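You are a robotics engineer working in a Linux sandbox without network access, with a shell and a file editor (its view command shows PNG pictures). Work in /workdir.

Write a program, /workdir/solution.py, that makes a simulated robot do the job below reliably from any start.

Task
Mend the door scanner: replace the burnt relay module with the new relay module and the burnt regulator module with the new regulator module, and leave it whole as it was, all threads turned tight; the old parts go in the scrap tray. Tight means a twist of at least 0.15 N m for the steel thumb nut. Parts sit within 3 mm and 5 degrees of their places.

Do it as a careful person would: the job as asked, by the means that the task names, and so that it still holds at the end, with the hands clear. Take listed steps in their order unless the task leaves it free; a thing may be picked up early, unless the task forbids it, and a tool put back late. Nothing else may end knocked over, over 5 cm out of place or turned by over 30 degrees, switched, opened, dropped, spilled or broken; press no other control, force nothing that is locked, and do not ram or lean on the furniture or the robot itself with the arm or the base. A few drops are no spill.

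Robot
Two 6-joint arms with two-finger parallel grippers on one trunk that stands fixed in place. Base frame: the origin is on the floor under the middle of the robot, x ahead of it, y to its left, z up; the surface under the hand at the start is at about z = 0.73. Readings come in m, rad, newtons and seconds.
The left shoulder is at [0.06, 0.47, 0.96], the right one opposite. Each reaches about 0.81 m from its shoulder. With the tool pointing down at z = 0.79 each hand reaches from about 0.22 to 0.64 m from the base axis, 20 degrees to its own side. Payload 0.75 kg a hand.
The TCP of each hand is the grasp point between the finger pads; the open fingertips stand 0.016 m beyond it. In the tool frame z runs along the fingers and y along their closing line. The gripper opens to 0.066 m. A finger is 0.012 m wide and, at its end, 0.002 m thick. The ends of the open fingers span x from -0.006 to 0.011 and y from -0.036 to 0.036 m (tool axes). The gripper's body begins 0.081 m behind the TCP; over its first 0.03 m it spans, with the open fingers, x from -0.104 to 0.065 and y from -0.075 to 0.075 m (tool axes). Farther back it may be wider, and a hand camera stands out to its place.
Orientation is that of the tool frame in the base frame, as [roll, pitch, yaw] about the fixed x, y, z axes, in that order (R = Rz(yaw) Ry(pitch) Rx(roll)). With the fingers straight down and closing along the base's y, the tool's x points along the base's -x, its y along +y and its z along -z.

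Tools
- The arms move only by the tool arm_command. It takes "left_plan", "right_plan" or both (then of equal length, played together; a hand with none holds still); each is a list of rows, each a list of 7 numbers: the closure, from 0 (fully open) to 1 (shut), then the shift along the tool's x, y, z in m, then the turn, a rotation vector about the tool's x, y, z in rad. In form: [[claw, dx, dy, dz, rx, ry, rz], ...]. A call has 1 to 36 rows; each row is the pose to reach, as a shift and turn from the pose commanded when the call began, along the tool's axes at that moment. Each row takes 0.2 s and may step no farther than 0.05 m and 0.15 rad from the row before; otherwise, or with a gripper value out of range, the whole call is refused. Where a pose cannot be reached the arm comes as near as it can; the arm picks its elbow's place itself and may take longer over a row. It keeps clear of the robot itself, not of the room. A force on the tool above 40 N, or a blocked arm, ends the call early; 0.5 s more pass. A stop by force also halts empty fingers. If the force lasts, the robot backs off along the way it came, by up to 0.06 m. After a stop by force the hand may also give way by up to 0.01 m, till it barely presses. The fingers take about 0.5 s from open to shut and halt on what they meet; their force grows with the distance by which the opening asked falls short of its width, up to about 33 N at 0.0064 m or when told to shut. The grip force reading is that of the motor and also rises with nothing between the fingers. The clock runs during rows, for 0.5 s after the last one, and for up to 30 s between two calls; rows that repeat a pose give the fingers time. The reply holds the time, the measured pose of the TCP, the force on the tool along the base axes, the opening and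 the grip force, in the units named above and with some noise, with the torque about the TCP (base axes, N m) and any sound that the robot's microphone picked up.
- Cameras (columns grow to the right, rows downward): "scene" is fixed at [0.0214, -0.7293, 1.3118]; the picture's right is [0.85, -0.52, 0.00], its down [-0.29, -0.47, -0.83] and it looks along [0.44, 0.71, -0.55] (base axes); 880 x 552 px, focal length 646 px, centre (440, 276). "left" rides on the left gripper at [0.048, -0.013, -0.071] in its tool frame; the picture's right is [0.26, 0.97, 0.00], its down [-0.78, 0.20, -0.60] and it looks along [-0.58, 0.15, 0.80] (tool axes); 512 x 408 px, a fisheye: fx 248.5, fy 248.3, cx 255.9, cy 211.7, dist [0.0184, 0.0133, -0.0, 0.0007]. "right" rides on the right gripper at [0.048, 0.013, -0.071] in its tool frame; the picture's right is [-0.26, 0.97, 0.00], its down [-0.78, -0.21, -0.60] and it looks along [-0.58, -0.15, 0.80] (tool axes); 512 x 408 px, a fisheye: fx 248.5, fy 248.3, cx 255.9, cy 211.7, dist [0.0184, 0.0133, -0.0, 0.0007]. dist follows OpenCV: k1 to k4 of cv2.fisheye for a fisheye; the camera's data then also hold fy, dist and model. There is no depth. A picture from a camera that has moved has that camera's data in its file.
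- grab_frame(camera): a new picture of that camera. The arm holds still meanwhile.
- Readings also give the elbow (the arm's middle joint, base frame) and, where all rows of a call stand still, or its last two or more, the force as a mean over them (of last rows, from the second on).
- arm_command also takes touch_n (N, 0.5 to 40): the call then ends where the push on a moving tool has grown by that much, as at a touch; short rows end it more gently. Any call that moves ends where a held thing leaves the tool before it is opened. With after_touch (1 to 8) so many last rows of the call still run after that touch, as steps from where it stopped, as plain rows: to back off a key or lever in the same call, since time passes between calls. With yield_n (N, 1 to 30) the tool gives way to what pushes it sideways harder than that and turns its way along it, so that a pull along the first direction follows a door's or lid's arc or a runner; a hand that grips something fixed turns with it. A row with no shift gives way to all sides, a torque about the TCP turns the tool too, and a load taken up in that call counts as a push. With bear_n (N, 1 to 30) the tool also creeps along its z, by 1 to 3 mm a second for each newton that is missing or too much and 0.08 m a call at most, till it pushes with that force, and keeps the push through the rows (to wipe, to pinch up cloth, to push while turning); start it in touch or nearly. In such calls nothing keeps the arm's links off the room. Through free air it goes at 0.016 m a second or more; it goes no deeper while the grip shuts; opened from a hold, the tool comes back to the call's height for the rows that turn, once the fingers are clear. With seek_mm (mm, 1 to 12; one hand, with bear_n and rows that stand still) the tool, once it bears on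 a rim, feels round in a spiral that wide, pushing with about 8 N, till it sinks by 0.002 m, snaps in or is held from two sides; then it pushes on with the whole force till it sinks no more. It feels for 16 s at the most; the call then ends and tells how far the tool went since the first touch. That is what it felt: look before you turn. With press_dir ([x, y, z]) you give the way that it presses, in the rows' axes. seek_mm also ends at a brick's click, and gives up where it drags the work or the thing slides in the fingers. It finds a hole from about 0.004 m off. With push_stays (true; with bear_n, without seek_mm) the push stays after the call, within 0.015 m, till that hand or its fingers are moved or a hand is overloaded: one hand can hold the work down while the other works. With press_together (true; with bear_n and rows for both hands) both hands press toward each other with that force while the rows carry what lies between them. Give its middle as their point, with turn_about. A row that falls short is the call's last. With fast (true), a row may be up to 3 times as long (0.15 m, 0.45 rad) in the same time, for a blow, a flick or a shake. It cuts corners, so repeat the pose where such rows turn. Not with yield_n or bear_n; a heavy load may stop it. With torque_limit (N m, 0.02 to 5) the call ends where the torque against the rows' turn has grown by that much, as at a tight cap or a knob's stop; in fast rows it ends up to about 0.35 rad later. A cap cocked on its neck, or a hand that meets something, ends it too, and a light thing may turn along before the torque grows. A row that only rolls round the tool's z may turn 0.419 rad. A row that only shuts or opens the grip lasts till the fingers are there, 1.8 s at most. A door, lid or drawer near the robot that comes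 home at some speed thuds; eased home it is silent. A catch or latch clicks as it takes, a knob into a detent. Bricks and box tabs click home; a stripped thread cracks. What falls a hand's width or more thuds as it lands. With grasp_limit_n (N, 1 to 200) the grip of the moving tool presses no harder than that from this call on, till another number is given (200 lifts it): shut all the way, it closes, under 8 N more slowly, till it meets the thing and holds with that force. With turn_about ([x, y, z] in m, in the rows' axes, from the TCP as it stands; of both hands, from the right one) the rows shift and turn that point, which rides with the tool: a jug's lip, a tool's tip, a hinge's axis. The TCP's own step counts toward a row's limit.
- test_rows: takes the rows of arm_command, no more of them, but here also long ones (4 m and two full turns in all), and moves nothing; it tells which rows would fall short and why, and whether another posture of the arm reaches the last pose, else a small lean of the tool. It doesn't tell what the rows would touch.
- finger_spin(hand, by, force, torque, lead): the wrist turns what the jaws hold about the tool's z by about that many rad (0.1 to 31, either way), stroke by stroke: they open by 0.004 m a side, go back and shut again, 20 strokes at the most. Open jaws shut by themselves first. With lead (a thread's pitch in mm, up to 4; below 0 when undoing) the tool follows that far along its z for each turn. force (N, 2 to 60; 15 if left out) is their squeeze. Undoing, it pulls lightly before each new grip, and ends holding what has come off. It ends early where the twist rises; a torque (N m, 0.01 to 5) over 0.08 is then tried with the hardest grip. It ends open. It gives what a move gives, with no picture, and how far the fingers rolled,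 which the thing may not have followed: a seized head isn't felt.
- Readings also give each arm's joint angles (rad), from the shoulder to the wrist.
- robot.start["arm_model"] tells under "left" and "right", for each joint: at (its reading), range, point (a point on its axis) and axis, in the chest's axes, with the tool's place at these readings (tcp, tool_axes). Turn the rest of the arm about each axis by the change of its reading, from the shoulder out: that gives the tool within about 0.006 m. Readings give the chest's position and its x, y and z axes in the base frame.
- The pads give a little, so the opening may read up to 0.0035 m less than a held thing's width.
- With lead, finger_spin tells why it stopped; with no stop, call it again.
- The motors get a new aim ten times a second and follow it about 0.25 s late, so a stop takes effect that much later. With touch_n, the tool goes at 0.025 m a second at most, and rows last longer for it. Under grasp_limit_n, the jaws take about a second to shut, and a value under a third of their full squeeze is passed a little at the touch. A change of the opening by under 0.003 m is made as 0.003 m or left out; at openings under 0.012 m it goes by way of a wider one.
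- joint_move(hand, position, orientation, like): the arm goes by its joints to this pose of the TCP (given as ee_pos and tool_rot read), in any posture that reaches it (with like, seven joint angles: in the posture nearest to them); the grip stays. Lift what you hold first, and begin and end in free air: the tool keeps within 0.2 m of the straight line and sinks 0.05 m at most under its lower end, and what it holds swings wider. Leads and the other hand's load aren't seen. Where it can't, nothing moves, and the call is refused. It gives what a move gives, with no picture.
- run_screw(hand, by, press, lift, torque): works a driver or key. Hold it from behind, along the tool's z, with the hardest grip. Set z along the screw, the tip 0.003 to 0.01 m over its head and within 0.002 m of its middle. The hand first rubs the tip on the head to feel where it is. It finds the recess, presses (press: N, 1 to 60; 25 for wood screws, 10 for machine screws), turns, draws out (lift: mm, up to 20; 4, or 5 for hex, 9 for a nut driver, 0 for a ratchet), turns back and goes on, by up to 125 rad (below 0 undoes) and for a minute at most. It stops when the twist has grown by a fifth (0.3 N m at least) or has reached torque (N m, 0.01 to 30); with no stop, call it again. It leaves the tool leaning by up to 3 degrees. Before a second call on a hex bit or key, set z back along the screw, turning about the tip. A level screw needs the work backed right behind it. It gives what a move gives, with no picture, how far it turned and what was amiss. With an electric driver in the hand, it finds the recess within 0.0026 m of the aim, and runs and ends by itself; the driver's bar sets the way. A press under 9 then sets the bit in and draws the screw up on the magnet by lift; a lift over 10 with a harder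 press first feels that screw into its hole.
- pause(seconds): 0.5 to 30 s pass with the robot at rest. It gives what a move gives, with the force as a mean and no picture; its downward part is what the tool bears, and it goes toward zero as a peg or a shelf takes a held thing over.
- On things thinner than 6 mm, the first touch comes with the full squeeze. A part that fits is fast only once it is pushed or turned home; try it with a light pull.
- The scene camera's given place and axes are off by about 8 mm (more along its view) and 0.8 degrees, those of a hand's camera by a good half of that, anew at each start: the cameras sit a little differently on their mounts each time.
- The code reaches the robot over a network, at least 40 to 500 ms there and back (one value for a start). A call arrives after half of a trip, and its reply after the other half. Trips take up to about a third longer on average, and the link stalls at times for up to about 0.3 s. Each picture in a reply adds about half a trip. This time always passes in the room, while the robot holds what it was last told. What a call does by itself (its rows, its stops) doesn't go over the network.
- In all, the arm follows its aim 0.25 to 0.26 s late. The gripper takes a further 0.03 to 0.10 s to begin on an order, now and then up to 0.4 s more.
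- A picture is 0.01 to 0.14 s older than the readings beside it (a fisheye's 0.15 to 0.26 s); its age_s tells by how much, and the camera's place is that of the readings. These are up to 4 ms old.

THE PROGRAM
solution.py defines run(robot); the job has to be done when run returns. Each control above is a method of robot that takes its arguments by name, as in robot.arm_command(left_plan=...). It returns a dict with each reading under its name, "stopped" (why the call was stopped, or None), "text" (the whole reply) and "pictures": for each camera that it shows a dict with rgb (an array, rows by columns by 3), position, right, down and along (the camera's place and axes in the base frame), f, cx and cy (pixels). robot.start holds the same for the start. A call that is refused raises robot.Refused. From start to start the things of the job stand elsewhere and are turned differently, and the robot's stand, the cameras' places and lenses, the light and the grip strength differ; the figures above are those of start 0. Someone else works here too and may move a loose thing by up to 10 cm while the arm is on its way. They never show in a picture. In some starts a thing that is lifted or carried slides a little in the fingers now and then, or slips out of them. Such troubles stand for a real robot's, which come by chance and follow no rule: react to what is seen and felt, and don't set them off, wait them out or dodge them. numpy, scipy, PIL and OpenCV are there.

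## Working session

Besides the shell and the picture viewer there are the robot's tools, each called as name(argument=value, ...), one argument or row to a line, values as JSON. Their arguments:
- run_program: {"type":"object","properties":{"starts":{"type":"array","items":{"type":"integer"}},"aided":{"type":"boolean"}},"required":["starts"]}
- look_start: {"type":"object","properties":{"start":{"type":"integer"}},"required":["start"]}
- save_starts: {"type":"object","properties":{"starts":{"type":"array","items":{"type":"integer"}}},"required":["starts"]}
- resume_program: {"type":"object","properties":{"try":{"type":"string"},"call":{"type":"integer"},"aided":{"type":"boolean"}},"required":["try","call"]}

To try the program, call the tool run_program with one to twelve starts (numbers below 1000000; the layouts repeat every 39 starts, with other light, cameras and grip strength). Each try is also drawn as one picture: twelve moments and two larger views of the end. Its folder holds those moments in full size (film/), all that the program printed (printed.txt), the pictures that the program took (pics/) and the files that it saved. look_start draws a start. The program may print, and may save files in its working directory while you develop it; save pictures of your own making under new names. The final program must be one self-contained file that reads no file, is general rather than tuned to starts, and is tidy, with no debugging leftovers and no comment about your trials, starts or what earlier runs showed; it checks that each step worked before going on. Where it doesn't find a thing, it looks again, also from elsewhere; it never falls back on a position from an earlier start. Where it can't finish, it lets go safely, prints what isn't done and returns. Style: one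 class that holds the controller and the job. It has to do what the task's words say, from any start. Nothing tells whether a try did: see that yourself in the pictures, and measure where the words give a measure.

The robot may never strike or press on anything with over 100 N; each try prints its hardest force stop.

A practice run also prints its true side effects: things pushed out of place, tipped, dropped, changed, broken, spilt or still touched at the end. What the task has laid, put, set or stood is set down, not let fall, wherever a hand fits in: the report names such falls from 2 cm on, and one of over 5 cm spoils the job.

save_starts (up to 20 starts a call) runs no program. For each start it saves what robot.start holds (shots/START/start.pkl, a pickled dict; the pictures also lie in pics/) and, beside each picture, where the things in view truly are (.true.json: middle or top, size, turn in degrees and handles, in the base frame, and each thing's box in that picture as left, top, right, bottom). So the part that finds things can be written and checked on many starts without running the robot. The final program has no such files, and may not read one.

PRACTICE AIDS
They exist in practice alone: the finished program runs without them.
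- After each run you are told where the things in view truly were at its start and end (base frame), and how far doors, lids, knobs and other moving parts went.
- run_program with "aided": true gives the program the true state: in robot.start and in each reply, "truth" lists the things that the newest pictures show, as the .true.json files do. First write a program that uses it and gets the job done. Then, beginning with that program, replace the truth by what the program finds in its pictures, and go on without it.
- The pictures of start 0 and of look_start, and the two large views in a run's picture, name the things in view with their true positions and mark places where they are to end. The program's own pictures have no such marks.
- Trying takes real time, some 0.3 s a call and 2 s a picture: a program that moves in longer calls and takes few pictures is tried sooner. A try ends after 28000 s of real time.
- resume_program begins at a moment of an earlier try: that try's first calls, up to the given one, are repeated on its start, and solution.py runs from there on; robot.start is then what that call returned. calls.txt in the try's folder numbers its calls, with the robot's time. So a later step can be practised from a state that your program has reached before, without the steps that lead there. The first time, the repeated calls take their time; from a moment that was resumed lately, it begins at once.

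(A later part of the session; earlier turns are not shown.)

```bash
cd /workdir && cat src/3_ctl.py
```

```text
class Mender:
    """The controller and the job. A step that goes wrong raises RuntimeError and is tried again with free hands."""

    def __init__(self, robot):
        self.robot = robot
        self.doubt = np.zeros((0, 0))
        self.hands = [self.new_hand(name) for name in ("left", "right")]
        self.things = {name: self.new_thing(name) for name in PARTS}
        self.scanner, self.tray = self.things["scanner"], self.things["scrap tray"]
        for thing in self.things.values():
            if thing.mouth and not thing.name.startswith("new"):
                thing.parent, thing.lost = self.scanner, False
        self.board = self.home = self.work_place = None
        self.fixtures, self.traces, self.sounds, self.setbacks = [], [], "", 0
        self.read(robot.start)
        for hand in self.hands:
            hand.command = hand.reading
            hand.skew = camera_pose(robot.start["pictures"][hand.name])[:3, 3] - (hand.reading @ MOUNTS[hand.name])[:3, 3]

    # What is known: the errors of both arms and the pose of each thing on what carries it

    def new_state(self, spread):
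        self.doubt = block_diag(self.doubt, np.diag(spread ** 2))
        return slice(len(self.doubt) - len(spread), len(self.doubt))

    def new_hand(self, name):
        start = self.robot.start
        model, chest = start["arm_model"][name], frame(start["chest position"], np.array(start["chest axes"]).T)
        tool = frame(model["tcp"], Rotation.from_matrix(np.array(model["tool_axes"]).T).as_matrix())
        points = apply(chest, np.array(model["point"])[JOINTS])
        side = np.sign(points[0, 1])
        signs = np.array([-side, 1, 1, -side, 1, -side])
        arm = SimpleNamespace(rest=signs * np.array(model["at"])[JOINTS], points=points, signs=signs, tips=chest @ tool @ TIPS,
                              axes=signs[:, None] * unit(np.array(model["axis"])[JOINTS] @ chest[:3, :3].T))
        return SimpleNamespace(name=name, arm=arm, side=side, parent=None, opening=OPEN, resting=False, refuge=None,
                               errors=np.zeros(22), at=self.new_state(ERROR_SPREAD), lag=np.c_[np.zeros(6), SLACK],
                               lag_doubt=np.array([np.diag([1, 0.1]) * (slack + 0.003) ** 2 for slack in SLACK]))

    def new_thing(self, name):
        return SimpleNamespace(name=name, local=PARTS[name]["seat"], parent=None, lost=True,
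                               at=self.new_state(np.zeros(6)), **PARTS[name])

    def pose(self, item):
        if item is None:
            return np.eye(4)
        if hasattr(item, "arm"):
            return true_pose(item.arm, item.angles, item.errors)
        return self.pose(item.parent) @ item.local

    def rides(self, thing, carrier):
        return thing is carrier or (thing is not None and self.rides(thing.parent, carrier))

    def bodies(self, carrier, pose=None):
        """The bodies of all that rides on a carrier, where it is or if it had this pose."""
        motion = np.eye(4) if pose is None else pose @ inverse(self.pose(carrier))
        return [(each.solids, motion @ self.pose(each)) for each in self.things.values() if self.rides(each, carrier)]

    def others(self, carrier):
        return [(each.solids, self.pose(each)) for each in self.things.values()
                if not (each.lost or getattr(each.parent, "lost", False) or self.rides(each, carrier))]

    def box(self, thing):
        return bounds(self.bodies(thing))

    def held(self, hand):
        return next((thing for thing in self.things.values() if thing.parent is hand), None)

    def load(self, hand):
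        return getattr(self.held(hand), "weight", 0)

    def loose(self):
        return [thing for thing in self.things.values() if thing.mouth and thing.parent is None and not thing.lost]

    def loosen(self, thing, spread, pivot=None):
        """Allow for a thing having shifted and turned by so much along and about its carrier's axes."""
        root = np.diag(spread) if pivot is None else carried(thing.local[:3, 3] - pivot) @ np.diag(spread)
        self.doubt[thing.at, thing.at] += root @ root.T

    def attach(self, thing, parent, local, spread=np.zeros(6), pivot=None):
        thing.parent, thing.local = parent, local
        self.doubt[thing.at], self.doubt[:, thing.at] = 0, 0
        self.loosen(thing, spread, pivot)

    def lose(self, thing):
        self.attach(thing, None, self.pose(thing))
        self.traces.append(middle_of(self.bodies(thing)))
        thing.lost = True

    def beliefs(self):
        return self.doubt.copy(), [(each, vars(each).copy()) for each in [*self.hands, *self.things.values()]]

    def believe(self, doubt, items):
        self.doubt = doubt.copy()
        for each, state in items:
            vars(each).update(state)

    def sway(self, item, pivot, pose_at=None):
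        """How an item is nudged about a pivot by each of the filter's states."""
        if item is None:
            return np.zeros((6, len(self.doubt)))
        slope = self.sway(item.parent, pivot)
        if hasattr(item, "arm"):
            pose_at = pose_at or (lambda errors: true_pose(item.arm, item.angles, errors))
            pose = pose_at(item.errors)
            own = np.array([difference(pose_at(item.errors + step), pose) for step in 1e-5 * np.eye(22)]).T / 1e-5
        else:
            pose, own = self.pose(item), np.kron(np.eye(2), self.pose(item.parent)[:3, :3])
        slope[:, item.at] += carried(pivot - pose[:3, 3]) @ own
        return slope

    def read(self, reply):
        self.sounds += reply.get("heard", "")
        for hand in self.hands:
            place, angles, joints, hand.width, hand.torque = (reply[f"{hand.name}_{key}"] for key in (
                "ee_pos", "tool_rot", "joint angles", "width", "wrist_torque"))
            reading = frame(place, Rotation.from_euler("xyz", angles).as_matrix()) @ TIPS
            hand.here = dict(hand=hand.name, position=place, orientation=angles, like=joints)
            self.note(hand, reading, hand.arm.signs * np.array(joints)[JOINTS])
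        return reply

    @staticmethod
    def note(hand, reading, angles):
        """Take the joint angles that agree best with both the joints' and the tool's readings."""
        pose, slope = forward(hand.arm, angles)
        weighted = slope.T * [100, 100, 100, 2, 2, 2]
        hand.angles = angles + np.linalg.solve(weighted @ slope + 0.3 * np.eye(6), weighted @ difference(reading, pose))
        hand.reading = reading

    # Seeing

    def view_of(self, hand, picture):
        self.note(hand, moved(camera_pose(picture), -hand.skew) @ inverse(MOUNTS[hand.name]), hand.angles)
        rgb = picture["rgb"].astype(np.float32)
        clear = np.pad(np.ones((len(rgb) - 8, rgb.shape[1] - 8), np.uint8), 4)
        rows, columns = np.indices(clear.shape)
        clear[np.hypot(columns - picture["cx"], rows - picture["cy"]) > 1.09 * picture["f"]] = 0
        for side, hull in product((1, -1), FINGER_HULLS):
            corners = apply(inverse(mount(hand, hand.errors)), (hull + [0, hand.width / 2, 0]) * [1, side, 1])
            dense = np.linspace(corners[:, None], corners[None], 6).reshape(-1, 3)
            shape = cv2.convexHull(project(picture, dense).round().astype(np.int32))
            cv2.fillConvexPoly(clear, shape, 0)
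            cv2.polylines(clear, [shape], True, 0, 5)
        view = SimpleNamespace(hand=hand, angles=hand.angles, rgb=rgb, tones=tone(rgb), lens=picture, clear=clear)
        view.pose = camera_at(view, hand.errors)
        return view

    def look(self, hand):
        return self.view_of(hand, self.robot.grab_frame(camera=hand.name)["pictures"][hand.name])

    def learn(self, view, item, model, least, guess=None):
        """Fit the edges of what rides on an item to the view, correct all that this tells of and return the share found.

        If that share is too small, nothing is corrected and 0 is returned.
        """
        hand, pivot = view.hand, self.pose(item)[:3, 3]
        slope = self.sway(item, pivot) - self.sway(hand, pivot, lambda errors: camera_at(view, errors))
        wobble = carried(pivot - true_pose(hand.arm, view.angles, hand.errors)[:3, 3]) * WOBBLE * (0.2 if self.rides(item, hand) else 1)
        spread = slope @ self.doubt @ slope.T + wobble @ wobble.T
        view.pose = camera_at(view, hand.errors)
        motion, share, left = fit(view, model, pivot, np.linalg.cholesky(spread), guess)
        if (share or 0) < least:
            return 0
        gain = self.doubt @ slope.T @ np.linalg.inv(spread)
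        step = gain @ np.r_[apply(motion, pivot) - pivot, turn_of(motion)]
        self.doubt = self.doubt - gain @ (spread - left) @ gain.T
        for each in self.hands:
            each.errors = each.errors + step[each.at]
        for each in self.things.values():
            each.local = moved(each.local, *np.split(step[each.at], 2))
        view.pose = camera_at(view, hand.errors)
        return share

    def see_fingers(self, view):
        self.learn(view, view.hand, finger_edges(view, self.pose(view.hand), view.hand.width), 0.6)

    def see(self, view, thing, least=SURE, guess=None):
        """How well the view shows a thing about where it should be."""
        return self.learn(view, thing, edges_of(view, self.bodies(thing), self.others(thing)), least, guess)

    def match(self, view, thing, pose, spread):
        """How well the view shows a thing near a pose, by its edges and its colours, and the pose in which it does."""
        bodies, others = self.bodies(thing, pose), self.others(thing)
        motion, share, _ = fit(view, edges_of(view, bodies, others), middle_of(bodies), np.diag(spread))
        if share is None:
            return 0, pose
        return (share + resemblance(view, self.bodies(thing, motion @ pose), others)) / 2, motion @ pose

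    def misfit(self, thing, pose):
        """How far a part in this pose would be from resting on something: without end if it were in or under another."""
        own, others = self.bodies(thing, pose), self.others(thing)
        points = skeleton(own)
        if overlap(np.r_[points.mean(0)[:2], points[:, 2].max() - 0.003][None], UP, others) > 0:
            return np.inf
        sunk = overlap(points, UP, self.fixtures)
        return max(0, sunk, -max(sunk, overlap(points, UP, others), overlap(skeleton(others), -UP, own)))

    def guesses(self, view, thing, place, within, rests, count):
        """Scores and poses in which the view may show a thing within some way of a place, the best first."""
        size, last, spots = np.linalg.norm(bounds([(thing.solids, np.eye(4))])[1][:2]), self.pose(thing), []
        area = np.clip(place[:2] + np.array([[-1], [1]]) * (within + size), *AREA)
        for rest, level in product(*((rests, LEVELS) if thing.mouth else (rests[:1], LEVELS[:1]))):
            lie = lying(thing.solids, rest)
            spots += [(score, pose @ lie) for score, pose in look_alikes(view, self.bodies(thing, lie), area, level, 3)]
        poses = [pose for _, pose in sorted(spots, key=first_of, reverse=True)]
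        if thing.mouth:
            seat = self.pose(self.scanner) @ thing.seat
            poses = [*islice((pose for pose in poses if self.misfit(thing, pose) < 0.02), count), last, seat, raised(seat, thing.mouth)]
        spread = [size / 8, size / 8, 0.008, *[0.15 if thing.mouth else 0.05] * 2, 0.12]
        found = []
        for pose in poses:
            turned = sorted([pose, pose @ frame(axes=turn(np.pi * UP))], key=lambda each: -each[:3, 1] @ last[:3, 1])
            found += [self.match(view, thing, each, spread) for each in turned[:1 + thing.keyed]]
        return sorted((each for each in found if not thing.mouth or self.misfit(thing, each[1]) < 0.02), key=first_of, reverse=True)

    # Moving

    def angles_for(self, hand, goal, angles):
        """The joint readings, near the given ones, at which the hand truly has this pose."""
        for _ in range(2):
            told = forward(hand.arm, angles)[0]
            angles = solve(hand.arm, goal @ inverse(true_pose(hand.arm, angles, hand.errors)) @ told, angles)
        return angles

    def posture(self, hand, goal):
        """The joint readings for a goal anywhere in reach, with the elbow up and the wrist's roll in its range."""
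        way = stretch(hand.arm, goal)
        angles = np.array([np.arctan2(way[1], way[0]), 0.5, 1.3, 0, 1.3, 0])
        angles[5] = yaw_of(forward(hand.arm, angles)[0][:3, :3].T @ goal[:3, :3])
        angles = self.angles_for(hand, goal, angles)
        angles[5] = (angles[5] + np.pi) % (2 * np.pi) - np.pi
        return angles

    def reaches(self, hand, pose):
        """Whether a hand gets to a pose along its fingers, with its joints well in range and clear of the robot."""
        near, there = (self.posture(hand, each) for each in (backed(pose, 0.06), backed(pose, -0.005)))
        if strain(hand.arm, pose) == np.inf or abs(there[3]) > 1.7 or not 0.25 < there[4] < 2.1 or abs(there[5]) > 2.9:
            return False
        commands = [forward(hand.arm, angles)[0] for angles in [*np.linspace(hand.angles, near, 9), there]]
        return "fall short" not in self.robot.test_rows(**self.rows_for(hand, commands))["text"]

    def upright(self, hand, point, roll):
        """The pose that points straight down at a point with the wrist at this roll."""
        pose = frame(point, DOWN)
        return moved(pose, np.zeros(3), (self.posture(hand, pose)[5] - roll) * UP)

    @staticmethod
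    def rows_for(hand, commands):
        """The rows for these commanded poses, with rotation vectors that don't flip over at half a turn."""
        rows, last = [], np.zeros(3)
        for command in commands:
            step = TIPS @ inverse(hand.command) @ command @ inverse(TIPS)
            twist = turn_of(step)
            last = twist - 2 * np.pi * unit(twist) * (twist @ last < -np.pi)
            rows.append(np.r_[1 - hand.opening / OPEN, step[:3, 3], last].tolist())
        return {f"{hand.name}_plan": rows}

    def send(self, hand, commands, **options):
        """Run the hand through these commanded poses, a row each."""
        reply = self.read(self.robot.arm_command(**self.rows_for(hand, commands), **options))
        short = "out of reach" in reply["text"]
        hand.command, hand.resting = hand.reading if reply["stopped"] or short else commands[-1], False
        if self.held(hand) and hand.width < EMPTY:
            raise RuntimeError(f"the {self.held(hand).name} has slipped out of the fingers")
        if short:
            raise RuntimeError(f"the {hand.name} hand fell short")
        if reply["stopped"] and "torque_limit" not in options:
            raise RuntimeError(f"the {hand.name} hand was stopped: {reply['stopped']}")
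        return reply

    def follow(self, hand, path, free=True, lift=0, **options):
        """Lead the joints through these angles, each commanded ahead by as much as friction and a load hold it back.

        In free air, where the joints come to rest shows how much that is.
        """
        start, last, ways, commands = hand.angles, hand.angles, np.zeros(6), []
        lift += self.load(hand)
        for angles in path:
            moves = np.abs(angles - last) > 0.4 * JERK
            ways, last = np.where(moves, np.sign(angles - last), ways), np.where(moves, angles, last)
            aim = angles + hand.lag[:, 0] + hand.lag[:, 1] * ways + lift * forward(hand.arm, angles)[1][2] / STIFFNESS
            commands.append(forward(hand.arm, aim)[0])
        calls = int(max(len(path) / 36, np.abs(path[-1] - start).sum() / 2.9)) + 1
        for rows in np.array_split(np.array(commands), calls):
            reply = self.send(hand, rows, fast=True, **options)
            if reply["stopped"]:
                return reply
        for joint in np.flatnonzero(ways * (free and not lift)):
            row, doubt = np.array([1, ways[joint]]), hand.lag_doubt[joint]
            doubt += np.diag([0.1 + 4 * np.linalg.norm(last[:5] - start[:5]), 0.02]) * JERK[joint] ** 2
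            gain = doubt @ row / (row @ doubt @ row + JERK[joint] ** 2)
            surprise = np.clip(aim[joint] - hand.angles[joint] - row @ hand.lag[joint], -0.02, 0.02)
            hand.lag[joint] = np.clip(hand.lag[joint] + gain * surprise, (-0.04, 0), (0.04, 0.02))
            doubt -= np.outer(gain, row @ doubt)
        return reply

    def line(self, hand, goal, pace=0.025, sweep=0.28):
        """Joint angles along a straight line of the fingertips, the hand turning as the joints would turn it."""
        first, last, start = hand.angles, self.posture(hand, goal), self.pose(hand)[:3, 3]
        count = int(max(np.linalg.norm(goal[:3, 3] - start) / pace, np.linalg.norm(last - first) / sweep)) + 1
        path = []
        for share in np.r_[np.arange(1, count) / count, 1 - 0.3 / count, 1]:
            angles = first + share * (last - first)
            axes = true_pose(hand.arm, angles, hand.errors)[:3, :3]
            path.append(self.angles_for(hand, frame(start + share * (goal[:3, 3] - start), axes), angles))
        return path + path[-1:]

    def go(self, hand, goal, pace=0.025, sweep=0.28, **options):
        return self.follow(hand, self.line(hand, goal, pace, sweep), **options)

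    def settle(self, hand, goal, near=0.0007, point=np.zeros(3)):
        """Bring a point of the hand to where it would be at the goal, with the least motion of the joints."""
        goal, tolerance = goal @ frame(point), near * np.array([1, 1, 1.6, 20, 20, 10])
        if np.linalg.norm(difference(goal, self.pose(hand) @ frame(point)) / tolerance) > 6:
            self.go(hand, goal @ frame(-point), pace=0.015)
        for _ in range(7):
            pose = self.pose(hand)
            miss = difference(goal, pose @ frame(point)) / tolerance
            if np.linalg.norm(miss) < 1.2:
                return
            slope = carried(pose[:3, :3] @ point) @ forward(hand.arm, hand.angles)[1] / tolerance[:, None]
            step = np.linalg.solve(slope.T @ slope + np.diag(0.02 / JERK ** 2), slope.T @ miss)
            self.follow(hand, [hand.angles + step] * 2)
        if np.linalg.norm(goal[:3, 3] - apply(self.pose(hand), point)) > 0.005:
            raise RuntimeError(f"something is in the way of the {hand.name} hand")

    def sink(self, hand, depth):
        """Lower the hand by its shoulder alone, so that no other joint's lag can lead it astray."""
        step = np.eye(6)[1] * depth / -forward(hand.arm, hand.angles)[1][2, 1]
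        self.follow(hand, [hand.angles + share * step for share in (0.3, 0.65, 1, 1)], free=False)

    def grip(self, hand, opening, squeeze=FIRM):
        hand.opening = min(opening, OPEN)
        self.send(hand, [hand.command] * 2, grasp_limit_n=squeeze)

    def travel(self, hand, goal):
        """Bring the hand and its load to a goal, or as near over it as keeps them above all things on the way."""
        start = self.pose(hand)
        poses = [start] + [true_pose(hand.arm, angles, hand.errors) for angles in self.line(hand, goal)[:-1]]
        own = np.vstack([hand_points(max(hand.width, hand.opening)), skeleton(self.bodies(hand, np.eye(4)))])
        points = np.vstack([apply(raised(pose, -pose[2, 3]), own) for pose in poses])
        level = overlap(points, UP, self.others(hand) + self.fixtures, MARGIN) + 0.0022 * self.load(hand)
        if level > start[2, 3] + 2 * MM:
            self.go(hand, raised(start, level - start[2, 3]), pace=0.01 if self.held(hand) else 0.02)
        self.go(hand, raised(goal, max(0, level - goal[2, 3])), pace=0.01 if self.load(hand) else 0.025)

    def rest(self, hand):
        if not hand.resting:
            self.travel(hand, frame((0.33, 0.3 * hand.side, BOARD_TOP + 0.17), DOWN))
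            hand.resting = True

    def reset_command(self, hand):
        """Command a hand in free air to where it is: after a stop, what it was last told is known only roughly."""
        command = hand.reading
        self.read(self.robot.joint_move(**hand.here))
        hand.command = command

    def other_hand(self, hand):
        return self.hands[hand is self.hands[0]]

    def make_way_for(self, hand):
        self.rest(self.other_hand(hand))
```

```bash
cd /workdir && sed -n 1,320p src/4_job.py
```

```text
    # Finding things

    def hand_near(self, place):
        return min(self.hands, key=lambda hand: np.linalg.norm(place[:2] - hand.arm.points[1, :2]))

    def look_over(self, hand, place, height, roll):
        """Look from this height over a place on the board, or from as near to it as the hand gets."""
        shoulder = hand.arm.points[1]
        way = np.r_[max(place[0], 0.27), place[1], shoulder[2]] - shoulder
        reach = np.sqrt(0.575 ** 2 - (BOARD_TOP + height - WRIST[2] - shoulder[2]) ** 2)
        point = standing(shoulder + unit(way) * np.clip(np.linalg.norm(way), 0.25, reach), 0, BOARD_TOP + height)[:3, 3]
        self.make_way_for(hand)
        hand.opening = OPEN
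        self.travel(hand, self.upright(hand, point, roll))
        view = self.look(hand)
        self.see_fingers(view)
        return view

    def find(self, view, thing):
        """Look for a thing round about under a view."""
        score, pose = (self.guesses(view, thing, view.pose[:3, 3], 0.2, RESTS[:3], 5) or [(0, None)])[0]
        if score < LIKELY:
            return False
        if thing.mouth:
            return self.inspect(thing, pose)
        if thing.lost:
            ray = pose[:3, 3] - view.pose[:3, 3]
            self.attach(thing, None, standing(pose[:3, 3] + ray * (BOARD_TOP - pose[2, 3]) / ray[2], yaw_of(pose)), 0.015 * FLAT)
        seen = self.see(view, thing, guess=pose @ inverse(self.pose(thing))) > 0
        thing.lost &= not seen
        return seen

    def inspect(self, thing, pose):
        """Look closely from two sides at where a part seems to lie, and settle whether and how it does."""
        low, high = bounds(self.bodies(thing, pose))
        place, height = (low + high) / 2, high[2] - BOARD_TOP + 0.03 + 0.25 * np.linalg.norm(high - low)
        views = [self.look_over(self.hand_near(place), place, height, roll) for roll in (-1.2, 1.2)]
        before, trials = self.beliefs(), []
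        for view, other in (views, views[::-1]):
            for _, guess in self.guesses(view, thing, place, 0.015, RESTS, 8)[:4]:
                self.attach(thing, None, guess, ANYHOW)
                scores = [self.see(view, thing, 0.2, np.eye(4)), self.see(other, thing, 0.2)]
                scores += [resemblance(each, self.bodies(thing), self.others(thing)) for each in views]
                trials.append((np.average(scores, weights=(2, 2, 1, 1)) - 10 * self.misfit(thing, self.pose(thing)), self.beliefs()))
                self.believe(*before)
        score, beliefs = max(trials, key=first_of, default=(0, None))
        if score < LIKELY:
            return False
        self.believe(*beliefs)
        thing.lost = False
        self.see_home(thing)
        return True

    def see_home(self, thing):
        """Note if a part has come to lie where it belongs: a burnt module in the tray, a nut on its own stud."""
        on_scanner = inverse(self.pose(self.scanner) @ thing.seat) @ self.pose(thing)
        in_tray = inverse(self.pose(self.tray)) @ self.pose(thing)
        if thing.name.startswith("burnt") and np.all(np.abs(bounds([(thing.solids, in_tray)])) < (0.053, 0.078, 0.045)):
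            self.attach(thing, self.tray, in_tray)
        elif thing.name.endswith("nut") and tilt_of(on_scanner) < 0.2 and np.all(np.abs(on_scanner[:3, 3]) < (0.003, 0.003, 0.009)):
            self.attach(thing, self.scanner, raised(thing.seat, THREAD))

    def seek(self, things):
        """Look for those of these things that are lost, first where they last were and then all over the board."""
        sweep = [(x, side * y) for x, y in ((0.38, 0.16), (0.36, 0.34), (0.5, 0.2), (0.28, 0.1)) for side in (1, -1)]
        looks = [*product(self.traces, (0, 2, -2)), *((np.array(place), roll) for roll in (0, 2) for place in sweep)]
        if self.setbacks > 2:
            np.random.default_rng(self.setbacks).shuffle(looks)
        while lost := [thing for thing in things if thing.lost]:
            if not looks:
                raise RuntimeError(f"can't find the {' or the '.join(thing.name for thing in lost)}")
            place, roll = looks.pop(0)
            view = self.look_over(self.hand_near(place), place, 0.17, roll)
            for thing in lost:
                self.find(view, thing)
        self.traces = []

    def survey(self):
        """Find the scanner and the tray, and choose a work place that both arms reach."""
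        for hand in self.hands:
            self.see_fingers(self.look(hand))
            self.rest(hand)
        self.seek([self.scanner, self.tray])
        near = self.hand_near(self.pose(self.scanner)[:3, 3])
        for hand in (near, self.other_hand(near)):
            self.calibrate(hand)
        self.board = self.pose(self.scanner)
        self.fixtures = [(solids, self.board @ pose) for solids, pose in SURROUNDINGS]
        self.work_place = standing((max(WORK_X, self.board[0, 3] + BOARD[0, 0] + 0.03), 0))

    def calibrate(self, hand):
        """Learn an arm's errors by looking at the scanner from three sides."""
        seen = 0
        for height, roll in ((0.15, 0), (0.13, 1.5), (0.13, -1.5), (0.17, 0.7), (0.17, -0.7)):
            view = self.look_over(hand, self.pose(self.scanner)[:3, 3], height, roll)
            seen += (seen and self.see(view, self.scanner) > 0) or self.find(view, self.scanner)
            if seen == 3:
                return
        if not seen:
            raise RuntimeError(f"the {hand.name} camera doesn't make out the scanner")

    def confirm(self, view, thing):
        """Make sure that a thing is where it should be, allowing for a small shift."""
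        carrier = thing.parent or thing
        for shift, least in ((0.001, SURE), (0.006, 0.5)):
            self.loosen(carrier, shift * FLAT)
            if self.see(view, carrier, least):
                return
        self.lose(carrier)
        raise RuntimeError(f"the {carrier.name} isn't where it was")

    def patrol(self):
        """Look whether the loose parts still lie where they did."""
        for hand in self.hands:
            things = [thing for thing in self.loose() if self.hand_near(self.pose(thing)[:3, 3]) is hand]
            if things:
                self.rest(hand)
                view = self.look(hand)
            for thing in things:
                model = edges_of(view, self.bodies(thing), self.others(thing))
                share = fit(view, model, self.pose(thing)[:3, 3], np.diag(0.002 * FLAT + 0.002))[1]
                if share is not None and share < 0.25:
                    self.lose(thing)

    def scanner_is_down(self, hand):
        score, pose = self.match(self.look(hand), self.scanner, self.pose(self.scanner), [0.003, 0.003, 0.003, 0.05, 0.05, 0.04])
        return score > SURE and apply(pose, [(0, -0.066, 0), (0, 0.066, 0)])[:, 2].max() < BOARD_TOP + 0.005

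    # Planning

    def way_of_scanner(self):
        """Boxes round the scanner on its way from where it is to the work place."""
        way = difference(self.work_place, self.pose(self.scanner))
        return [bounds(self.bodies(self.scanner, moved(self.pose(self.scanner), share * way[:3], share * way[3:])))
                for share in np.linspace(0, 1, 6)]

    def hand_for(self, nut):
        return self.hand_near(apply(self.work_place, nut.seat[:3, 3]))

    def spaces(self, solids, yaw, hands, taken):
        """Poses all over the board for solids, the cheapest first, with their cost, which grows as room gets short."""
        grid = np.array(list(product(*(np.arange(first, last, 0.005) for first, last in BOARD.T), [0])))
        places = apply(self.board, grid)
        low, high = bounds([(solids, standing((0, 0), yaw, 0))])
        box = places + low, places + high
        room = [gap_between(box, other) - 0.025 - 0.35 * max(high[2], other[1][2] - BOARD_TOP) for other in taken]
        reach = np.min([np.linalg.norm((places - hand.arm.points[1])[:, :2], axis=1) for hand in hands], 0)
        room += [0.565 - reach, reach - 0.26, *((grid + low)[:, :2] - BOARD[0]).T, *(BOARD[1] - (grid + high)[:, :2]).T]
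        if high[2] > 0.045:
            room.append(gap_between(box, apply(self.work_place, [(-0.04, -0.27, 0), (0.04, 0.27, 0)])))
        room = np.min(room, 0)
        costs = np.linalg.norm(places - self.work_place[:3, 3], axis=1) - 2 * np.minimum(room, 0.01) - 50 * np.minimum(room, 0)
        costs[room < -0.02] = np.inf
        while costs.min() < np.inf:
            best = costs.argmin()
            yield costs[best], standing(places[best], yaw)
            costs[np.linalg.norm(places - places[best], axis=1) < 0.05] = np.inf

    def free_places(self, thing):
        """Costs and poses of other places on the board for a part; a nut leaves the best ones to the larger parts."""
        taken = [self.box(each) for each in [*self.loose(), self.tray] if each is not thing] + self.way_of_scanner()
        hands, yaws = self.hands, np.pi * (np.arange(-3, 5) / 4 if thing.solids[0, 5] < 0.04 else np.arange(2))
        if thing.name.endswith("nut"):
            for each in (self.things[name] for name in STACK if self.things[name].parent is self.scanner):
                taken += [bounds([(each.solids, pose)]) for _, pose in islice(self.spaces(each.solids, 0, hands, taken), 1)]
            hands = [self.hand_for(thing)]
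        return [(cost + 0.05 * abs(yaw) + 0.5 * (np.linalg.norm(difference(pose, self.pose(thing))[:3]) < 0.03), pose)
                for yaw in yaws for cost, pose in self.spaces(thing.solids, yaw, hands, taken)]

    def plan(self, thing, goals, hands, grasps):
        """The best way to take a thing for one of these goals, each with its cost, or None if there is none.

        Where the hand would come down before the thing does, the goal is tipped: the thing is righted as far as may be.
        After setbacks the costs are shuffled a little, so that the same way isn't tried again and again.
        """
        for hand in self.hands:
            self.rest(hand)
        here, others, options = self.pose(thing), self.others(thing) + self.fixtures, []
        shuffle = 0.2 * max(self.setbacks - 1, 0) * np.random.default_rng(self.setbacks).random(len(grasps))
        for number, (cost, _, grasp) in enumerate(grasps):
            cost, lean, tilt = cost + shuffle[number], np.pi - tilt_of(here @ grasp), tipping(grasp)
            if lean < 1 and goals:
                ends = np.array([goal for _, goal in goals]) @ (lying(thing.solids, tilt) if tilt.any() else np.eye(4))
                for hand in hands:
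                    costs = cost + lean + 3 * np.linalg.norm(tilt) + strain(hand.arm, here @ grasp) + strain(hand.arm, ends @ grasp)
                    options += [(each + price, number, hand, end) for each, (price, _), end in zip(costs, goals, ends) if each < np.inf]

        @cache
        def fitted(number):
            _, width, grasp = grasps[number]
            for opening in np.minimum(width + np.array([0.02, 0.01]), OPEN):
                back = crowding(here @ grasp, (opening + 0.005, width + 0.004), others + self.bodies(thing))
                if back < 0.006:
                    return SimpleNamespace(grasp=backed(grasp, back), width=width, opening=opening)

        @cache
        def at_hand(number, side):
            return fitted(number) and self.reaches(self.hands[side], here @ fitted(number).grasp)

        fit_options = (each for each in sorted(options, key=first_of) if at_hand(each[1], each[2] is self.hands[1]))
        for _, number, hand, goal in islice(fit_options, 600):
            poses = [goal @ fitted(number).grasp]
            if tilt_of(goal) > 0.6:
                poses.append(moved(poses[0], 0.01 * UP, np.pi * UP))
            if all(crowding(pose, [fitted(number).width + 0.02], others) < 0.002 and self.reaches(hand, pose) for pose in poses):
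                return SimpleNamespace(hand=hand, goal=goal, **vars(fitted(number)))
        return None

    # Handling

    def pick(self, thing, plan):
        hand = plan.hand
        hand.opening = plan.opening
        self.travel(hand, backed(self.pose(thing) @ plan.grasp, 0.05))
        self.confirm(self.look(hand), thing)
        self.go(hand, backed(self.pose(thing) @ plan.grasp, 0.025))
        self.confirm(self.look(hand), thing)
        self.settle(hand, backed(self.pose(thing) @ plan.grasp, 0.003), near=0.001)
        self.settle(hand, self.pose(thing) @ plan.grasp)
        self.grip(hand, 0)
        if not -0.005 < hand.width - plan.width < 0.003:
            self.lose(thing.parent or thing)
            raise RuntimeError(f"the fingers missed the {thing.name}")

    def take(self, hand, thing, grasp, goal):
        """Note that a hand holds a thing, and where it can set it down if anything goes wrong."""
        hand.refuge = goal if thing.parent else self.pose(thing)
        self.attach(thing, hand, inverse(grasp), IN_HAND, np.zeros(3))

    def fetch(self, thing, plan):
        self.make_way_for(plan.hand)
        self.pick(thing, plan)
        self.take(plan.hand, thing, plan.grasp, plan.goal)

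    def see_held(self, view, thing):
        """Measure how a thing sits in the fingers, allowing for it having slid."""
        for slide in (0.3, 4):
            self.loosen(thing, slide * IN_HAND * [1, 0.2, 1, 0.2, 1, 0.2], np.zeros(3))
            if self.see(view, thing):
                return

    def release(self, hand, thing, parent, local):
        self.attach(thing, parent, local, (0.002 if parent is None else 0.0004) * FLAT)
        self.follow(hand, [hand.angles] * 2, free=False)
        self.grip(hand, hand.width + 0.018)
        self.go(hand, backed(self.pose(hand), 0.03), pace=0.01)

    def set_down(self, hand, thing, place):
        """Carry a held thing to a place, lower it till it stands and let go; if it is tilted, look how it comes to lie."""
        self.travel(hand, place @ inverse(thing.local))
        self.see_held(self.look(hand), thing)
        self.settle(hand, raised(place, 0.002) @ inverse(thing.local), near=0.0015)
        self.sink(hand, self.pose(thing)[2, 3] - place[2, 3] + 0.0005)
        pose = self.pose(thing)
        if tilt_of(place) < 0.05:
            self.release(hand, thing, None, standing(pose[:3, 3], yaw_of(pose), place[2, 3]))
            self.confirm(self.look(hand), thing)
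            self.see_home(thing)
        else:
            self.release(hand, thing, None, pose)
            self.lose(thing)
            self.seek([thing])

    def move(self, thing, plan):
        self.fetch(thing, plan)
        self.set_down(plan.hand, thing, plan.goal)

    def put_aside(self, thing):
        """Move a part to a free place or, if no hand gets at it, move what lies next to it."""
        gaps = [(gap_between(self.box(thing), self.box(each)), each) for each in self.loose() if each is not thing]
        for each in [thing] + [each for gap, each in sorted(gaps, key=first_of) if gap < 0.06]:
            plan = self.plan(each, self.free_places(each), self.hands, grasps_of(each.pinches, np.pi))
            if plan:
                return self.move(each, plan)
        if thing.parent is None:
            self.lose(thing)
        raise RuntimeError(f"no hand gets at the {thing.name}")

    def plan_or_shift(self, thing, goals, hands, grasps):
        """Plan how to take a loose part for one of these poses, first moving it or its neighbours if that is needed."""
        for _ in range(3):
            plan = self.plan(thing, [(0, goal) for goal in goals], hands, grasps)
            if plan:
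                return plan
            self.put_aside(thing)
            self.tidy()
        raise RuntimeError(f"no hand can bring the {thing.name} to its place")

    def untidy(self, thing):
        """Whether a part that is still needed lies askew, against another or in the scanner's way."""
        gaps = [gap_between(self.box(thing), self.box(each)) for each in [*self.loose(), self.tray] if each is not thing]
        gaps += [gap_between(self.box(thing), box) - 0.018 for box in self.way_of_scanner()[1:]]
        return not thing.name.startswith("burnt") and (tilt_of(self.pose(thing)) > 0.17 or min(gaps) < 0)

    def tidy(self):
        """Find all lost things, and put the untidy ones aside from the top down."""
        for _ in range(6):
            self.seek(self.things.values())
            things = [thing for thing in self.loose() if self.untidy(thing)]
            if not things:
                return
            self.put_aside(max(things, key=lambda thing: self.box(thing)[1][2]))

    def review(self, hand, thing, shift=0.0005):
        """Measure where a held thing and the scanner are now, and return the thing's pose on the scanner."""
        view = self.look(hand)
        self.see_held(view, thing)
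        self.loosen(self.scanner, shift * FLAT)
        self.see(view, self.scanner)
        return inverse(self.pose(self.scanner)) @ self.pose(thing)

    def line_up(self, hand, thing, mouth):
        """Bring a held thing just over a pose on the scanner; one that hides the scanner stops short of it for a look."""
        for short in (0.06, 0) if hand.width > 0.04 else (0,):
            self.travel(hand, self.pose(self.scanner) @ frame((-short, 0, 0.02)) @ mouth @ inverse(thing.local))
            self.review(hand, thing, 0.001)
        self.go(hand, self.pose(self.scanner) @ raised(mouth, 0.008) @ inverse(thing.local))
        self.review(hand, thing, 0.001)

    def hover(self, hand, thing, goal):
```

```bash
cd /workdir && sed -n 320,610p src/4_job.py
```

```text
    def hover(self, hand, thing, goal):
        """Hold a thing where a turn of the shoulder alone would lower it to a goal."""
        slant = forward(hand.arm, hand.angles)[1][:3, 1]
        self.settle(hand, moved(goal, 0.002 * slant / slant[2]) @ inverse(thing.local), near=0.0005, point=thing.local[:3, 3])

    def slip_on(self, hand, thing, seat):
        """Feel a held thing onto the studs, lifting it between tries."""
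        mouth = raised(seat, thing.mouth)
        ends = np.array([(0, -1, 0), (0, 1, 0)]) * 0.8 * thing.solids[0, 5]
        self.line_up(hand, thing, mouth)
        for aside in spiral(12, 0.0007):
            goal = moved(self.pose(self.scanner) @ mouth, aside)
            self.hover(hand, thing, goal)
            for depth in (0.0045, 0.008):
                self.sink(hand, self.pose(thing)[2, 3] - goal[2, 3] + depth)
                sunk = mouth[2, 3] - apply(self.review(hand, thing), ends)[:, 2]
                if sunk.min() > 0.002:
                    return
                if sunk.mean() < 0.001:
                    break
        raise RuntimeError(f"the {thing.name} doesn't go on")

    def wiggle_in(self, hand, thing):
        """Rub a held module lightly over its sockets till it sinks into them."""
        mouth = raised(thing.seat, thing.mouth)
        self.line_up(hand, thing, mouth)
        for _ in range(4):
            goal = self.pose(self.scanner) @ mouth
            self.hover(hand, thing, goal)
            self.sink(hand, 0.005)
            for aside in spiral(9, 0.001):
                self.go(hand, moved(goal, aside - 0.003 * UP) @ inverse(thing.local), free=False, lift=-6)
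                if self.pose(thing)[2, 3] < goal[2, 3] - 0.003:
                    break
            if self.review(hand, thing, 0.001)[2, 3] < mouth[2, 3] - 0.002:
                return
        raise RuntimeError(f"the {thing.name} doesn't go in")

    # The steps of the job

    def carry_scanner(self, place):
        if np.linalg.norm(difference(place, self.pose(self.scanner)) * [1, 1, 1, 0, 0, 0.1]) > 0.006:
            plan = self.plan(self.scanner, [(0, place)], self.hands, grasps_of(self.scanner.pinches, LEAN))
            if plan is None:
                raise RuntimeError("the scanner is out of reach")
            self.move(self.scanner, plan)

    def bring_scanner(self):
        if self.home is None:
            self.home = self.pose(self.scanner)
        self.carry_scanner(self.work_place)

    def return_scanner(self):
        self.carry_scanner(self.home)

    def on_nut(self, hand, nut, roll, rise=0.0):
        return self.upright(hand, apply(self.pose(nut), nut.pinches[0].pose[:3, 3] + (rise - DEPTH) * UP), roll)

    def grip_nut(self, hand, nut, roll, squeeze):
        """Take a new hold of a nut on its stud, with the wrist at this roll."""
        if hand.opening == 0:
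            self.grip(hand, 0.036)
        self.go(hand, self.on_nut(hand, nut, roll))
        self.confirm(self.look(hand), nut)
        self.settle(hand, self.on_nut(hand, nut, roll), near=0.0008)
        self.grip(hand, 0, squeeze)
        if not -0.004 < hand.width - nut.pinches[0].width < 0.001:
            self.lose(nut)
            raise RuntimeError(f"the fingers missed the {nut.name}")

    def turn_nut(self, hand, nut, roll, **options):
        """Roll the wrist to this angle with the nut, following its thread."""
        start = hand.angles[5]
        reply = self.go(hand, self.on_nut(hand, nut, roll, (start - roll) * PITCH / (2 * np.pi)), free=False, **options)
        height = nut.local[2, 3] + (start - hand.angles[5]) * PITCH / (2 * np.pi)
        nut.local = raised(nut.seat, np.clip(height - nut.seat[2, 3], 0, THREAD))
        return reply

    def come_to_nut(self, hand, nut, roll):
        self.make_way_for(hand)
        hand.opening = 0.04
        self.travel(hand, self.on_nut(hand, nut, roll, 0.03))
        self.confirm(self.look(hand), nut)
        self.settle(hand, self.on_nut(hand, nut, roll, 0.014), near=0.0015)

    def take_off_nut(self, nut):
        if nut.parent is None:
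            return
        hand, places = self.hand_for(nut), self.free_places(nut)
        if not places:
            raise RuntimeError(f"no room on the board for the {nut.name}")
        place = self.upright(hand, min(places, key=first_of)[1][:3, 3], 0) @ frame(axes=DOWN)
        self.come_to_nut(hand, nut, ROLL)
        self.grip_nut(hand, nut, ROLL, FIRM)
        self.turn_nut(hand, nut, ROLL - 0.8, sweep=0.06)
        self.turn_nut(hand, nut, -ROLL)
        while nut.local[2, 3] < nut.seat[2, 3] + THREAD - 0.1 * PITCH:
            self.grip_nut(hand, nut, ROLL, LIGHT)
            self.turn_nut(hand, nut, -ROLL)
        self.grip_nut(hand, nut, ROLL, FIRM)
        self.turn_nut(hand, nut, 0)
        on_stud, gripped = nut.local, self.pose(hand)
        self.take(hand, nut, backed(nut.pinches[0].pose, -DEPTH), place)
        self.go(hand, raised(gripped, 0.02), pace=0.004, free=False)
        if not self.scanner_is_down(hand):
            self.go(hand, gripped, pace=0.004, free=False)
            self.attach(nut, self.scanner, raised(on_stud, -PITCH))
            raise RuntimeError(f"the {nut.name} is still on its thread")
        self.set_down(hand, nut, place)

    def take_off(self, thing):
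        while thing.parent is not None:
            self.put_aside(thing)

    def leaning(self, hand, point):
        """A grasp across the scanner that leans to the hand's own side and so leaves room for the other hand."""
        return frame(point, turn(hand.side * np.pi / 2 * UP) @ turn((0, LEAN, 0)) @ DOWN)

    def hold_down(self, hand, y):
        """Press the back plate on the board with the fingertips, on both sides of its circuit board."""
        touch = self.leaning(hand, (0, y, 0.0083))
        self.make_way_for(hand)
        hand.opening = 0.057
        self.travel(hand, raised(self.pose(self.scanner) @ touch, 0.04))
        self.confirm(self.look(hand), self.scanner)
        self.settle(hand, raised(self.pose(self.scanner) @ touch, 0.004), near=0.001)
        for force in (0, 8, 16):
            self.go(hand, raised(self.pose(self.scanner) @ touch, -0.002), pace=0.003, free=False, lift=-force)

    def pull(self, hand, thing, goal):
        """Draw a module out of its sockets while the other hand holds the scanner down."""
        holder, top = self.other_hand(hand), thing.pinches[0]
        self.hold_down(holder, thing.seat[1, 3] + 0.058 * holder.side)
        grasp = self.leaning(hand, top.pose[:3, 3] - 0.0027 * UP)
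        self.pick(thing, SimpleNamespace(hand=hand, grasp=grasp, width=top.width, opening=top.width + 0.02))
        gripped = self.pose(hand)
        self.sounds = ""
        for force in range(0, 16, 2):
            self.go(hand, raised(gripped, 0.004), free=False, lift=force)
            if "pop" in self.sounds or self.pose(hand)[2, 3] > gripped[2, 3] + 0.006:
                break
        self.take(hand, thing, grasp, goal)
        self.go(hand, raised(gripped, 0.025), pace=0.008, free=False)
        if not self.scanner_is_down(hand):
            self.go(hand, gripped, pace=0.005, free=False)
            self.attach(thing, self.scanner, thing.seat)
            raise RuntimeError(f"the {thing.name} doesn't come out")

    def scrap(self, thing, offset):
        hand = self.hand_near(self.pose(self.tray)[:3, 3])
        if thing.parent is not self.tray:
            self.confirm(self.look_over(hand, self.pose(self.tray)[:3, 3], 0.13, 0), self.tray)
        places = [self.pose(self.tray) @ standing((0, offset), yaw, 0.004) for yaw in np.arange(4) * np.pi / 2]
        if thing.parent is self.scanner:
            self.pull(hand, thing, places[0])
            self.set_down(hand, thing, places[0])
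            self.make_way_for(hand)
        elif thing.parent is None:
            self.move(thing, self.plan_or_shift(thing, places, self.hands, grasps_of(thing.pinches, np.pi)))
        if thing.parent is not self.tray:
            raise RuntimeError(f"the {thing.name} isn't in the tray")

    def fetch_for_seat(self, thing):
        plan = self.plan_or_shift(thing, [self.pose(self.scanner) @ thing.seat], self.hands, grasps_of(thing.pinches[:1], LEAN))
        self.fetch(thing, plan)
        return plan.hand

    def plug_in(self, thing):
        hand = self.fetch_for_seat(thing)
        self.sounds = ""
        self.wiggle_in(hand, thing)
        goal = self.pose(self.scanner) @ thing.seat @ inverse(thing.local)
        for force in range(8, 30, 4):
            snapped = "snap" in self.sounds
            self.go(hand, raised(goal, -0.001), free=False, lift=-force)
            if snapped:
                break
        self.go(hand, goal, free=False)
        if "snap" not in self.sounds:
            raise RuntimeError(f"the {thing.name} didn't snap in")
        self.release(hand, thing, self.scanner, thing.seat)

    def put_on(self, thing):
        hand = self.fetch_for_seat(thing)
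        self.slip_on(hand, thing, thing.seat)
        self.go(hand, raised(self.pose(self.scanner) @ thing.seat, -0.001) @ inverse(thing.local), pace=0.005, free=False)
        if self.review(hand, thing)[2, 3] > thing.seat[2, 3] + 0.003:
            raise RuntimeError(f"the {thing.name} sticks on the studs")
        self.release(hand, thing, self.scanner, thing.seat)

    def start_nut(self, hand, nut):
        """Bring a nut from the board, feel it onto its stud and give it its first turn."""
        self.attach(nut, None, standing(self.pose(nut)[:3, 3], 0, self.pose(nut)[2, 3]), 0.001 * (FLAT + np.eye(6)[2]))
        stud = (self.pose(self.scanner) @ nut.seat)[:3, 3]
        goals = [frame(stud, turn(yaw * UP)) for yaw in (0, 2, 4)]
        self.fetch(nut, self.plan_or_shift(nut, goals, [hand], grasps_of(nut.pinches, 0)))
        self.slip_on(hand, nut, inverse(self.pose(self.scanner)) @ frame(stud, (self.upright(hand, stud, -ROLL) @ nut.local)[:3, :3]))
        self.attach(nut, self.scanner, raised(nut.seat, THREAD))
        self.go(hand, self.on_nut(hand, nut, -ROLL, -0.001), free=False)
        self.turn_nut(hand, nut, ROLL, lift=-2)

    def screw_on(self, nut):
        hand = self.hand_for(nut)
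        if nut.parent is None:
            self.start_nut(hand, nut)
        else:
            self.come_to_nut(hand, nut, -ROLL)
        while nut.local[2, 3] > nut.seat[2, 3] + 1.1 * PITCH:
            self.grip_nut(hand, nut, -ROLL, LIGHT)
            self.turn_nut(hand, nut, ROLL)
        self.tighten(hand, nut)
        self.grip(hand, 0.04)
        self.go(hand, raised(self.pose(hand), 0.03))

    def tighten(self, hand, nut):
        """Turn a nut slowly till it bears, and on in small steps till the twist is well over tight, friction apart."""
        for _ in range(4):
            self.grip_nut(hand, nut, -ROLL, FIRM)
            if self.turn_nut(hand, nut, ROLL, sweep=0.12, torque_limit=0.12)["stopped"]:
                break
        self.grip_nut(hand, nut, -1, FIRM)
        self.turn_nut(hand, nut, hand.angles[5], lift=-3)
        twists = []
        for _ in range(24):
            self.send(hand, [hand.command @ frame(axes=turn(0.025 * UP))] * 2)
            twists.append(hand.torque[2])
            if sum(twists[-3:]) / 3 > 2 * TIGHT or sum(twists[-8:]) / 8 > 1.5 * TIGHT:
                return
        raise RuntimeError(f"the {nut.name} doesn't get tight")

    def steps(self):
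        things = self.things
        nuts = [things["left nut"], things["right nut"]]
        yield "find the scanner and the tray", self.survey
        yield "bring the scanner within reach", self.bring_scanner
        for hand in self.hands:
            yield f"calibrate the {hand.name} arm", self.calibrate, hand
        for nut in nuts:
            yield f"take off the {nut.name}", self.take_off_nut, nut
        for name in STACK:
            yield f"take off the {name}", self.take_off, things[name]
        for name, offset in (("relay", 0.033), ("regulator", -0.033)):
            yield f"put the burnt {name} in the tray", self.scrap, things[f"burnt {name}"], offset
            yield f"plug in the new {name}", self.plug_in, things[f"new {name}"]
        for name in reversed(STACK):
            yield f"put the {name} back", self.put_on, things[name]
        for nut in nuts:
            yield f"screw the {nut.name} tight", self.screw_on, nut
        yield "put the scanner back in its place", self.return_scanner

    def free_hands(self):
        """Set down what the hands hold and take them out of the way."""
        for hand in sorted((each for each in self.hands if not each.resting), key=lambda each: each.opening):
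            thing, refuge, hand.refuge = self.held(hand), hand.refuge, None
            if thing and hand.width > EMPTY and refuge is not None:
                self.set_down(hand, thing, refuge)
            elif thing:
                self.lose(thing)
            self.grip(hand, hand.opening or hand.width + 0.018)
            self.go(hand, backed(self.pose(hand), 0.02), pace=0.01)
        for hand in self.hands:
            self.rest(hand)
            self.reset_command(hand)

    def attempt(self, step, *arguments):
        """Do a step, with all things in order first; after trouble, free the hands and begin it again."""
        for self.setbacks in range(8):
            try:
                if self.setbacks:
                    self.free_hands()
                if self.work_place is not None and step != self.free_hands:
                    self.patrol()
                    self.tidy()
                step(*arguments)
                return True
            except (RuntimeError, self.robot.Refused) as trouble:
                print(f"Trouble: {trouble}")
        return False

    def mend(self):
        steps = list(self.steps())
        while steps and self.attempt(*steps[0][1:]):
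            steps.pop(0)
        self.attempt(self.free_hands)
        print("Not done: " + "; ".join(step[0] for step in steps) if steps else "The scanner is mended.")


def run(robot):
    Mender(robot).mend()
```

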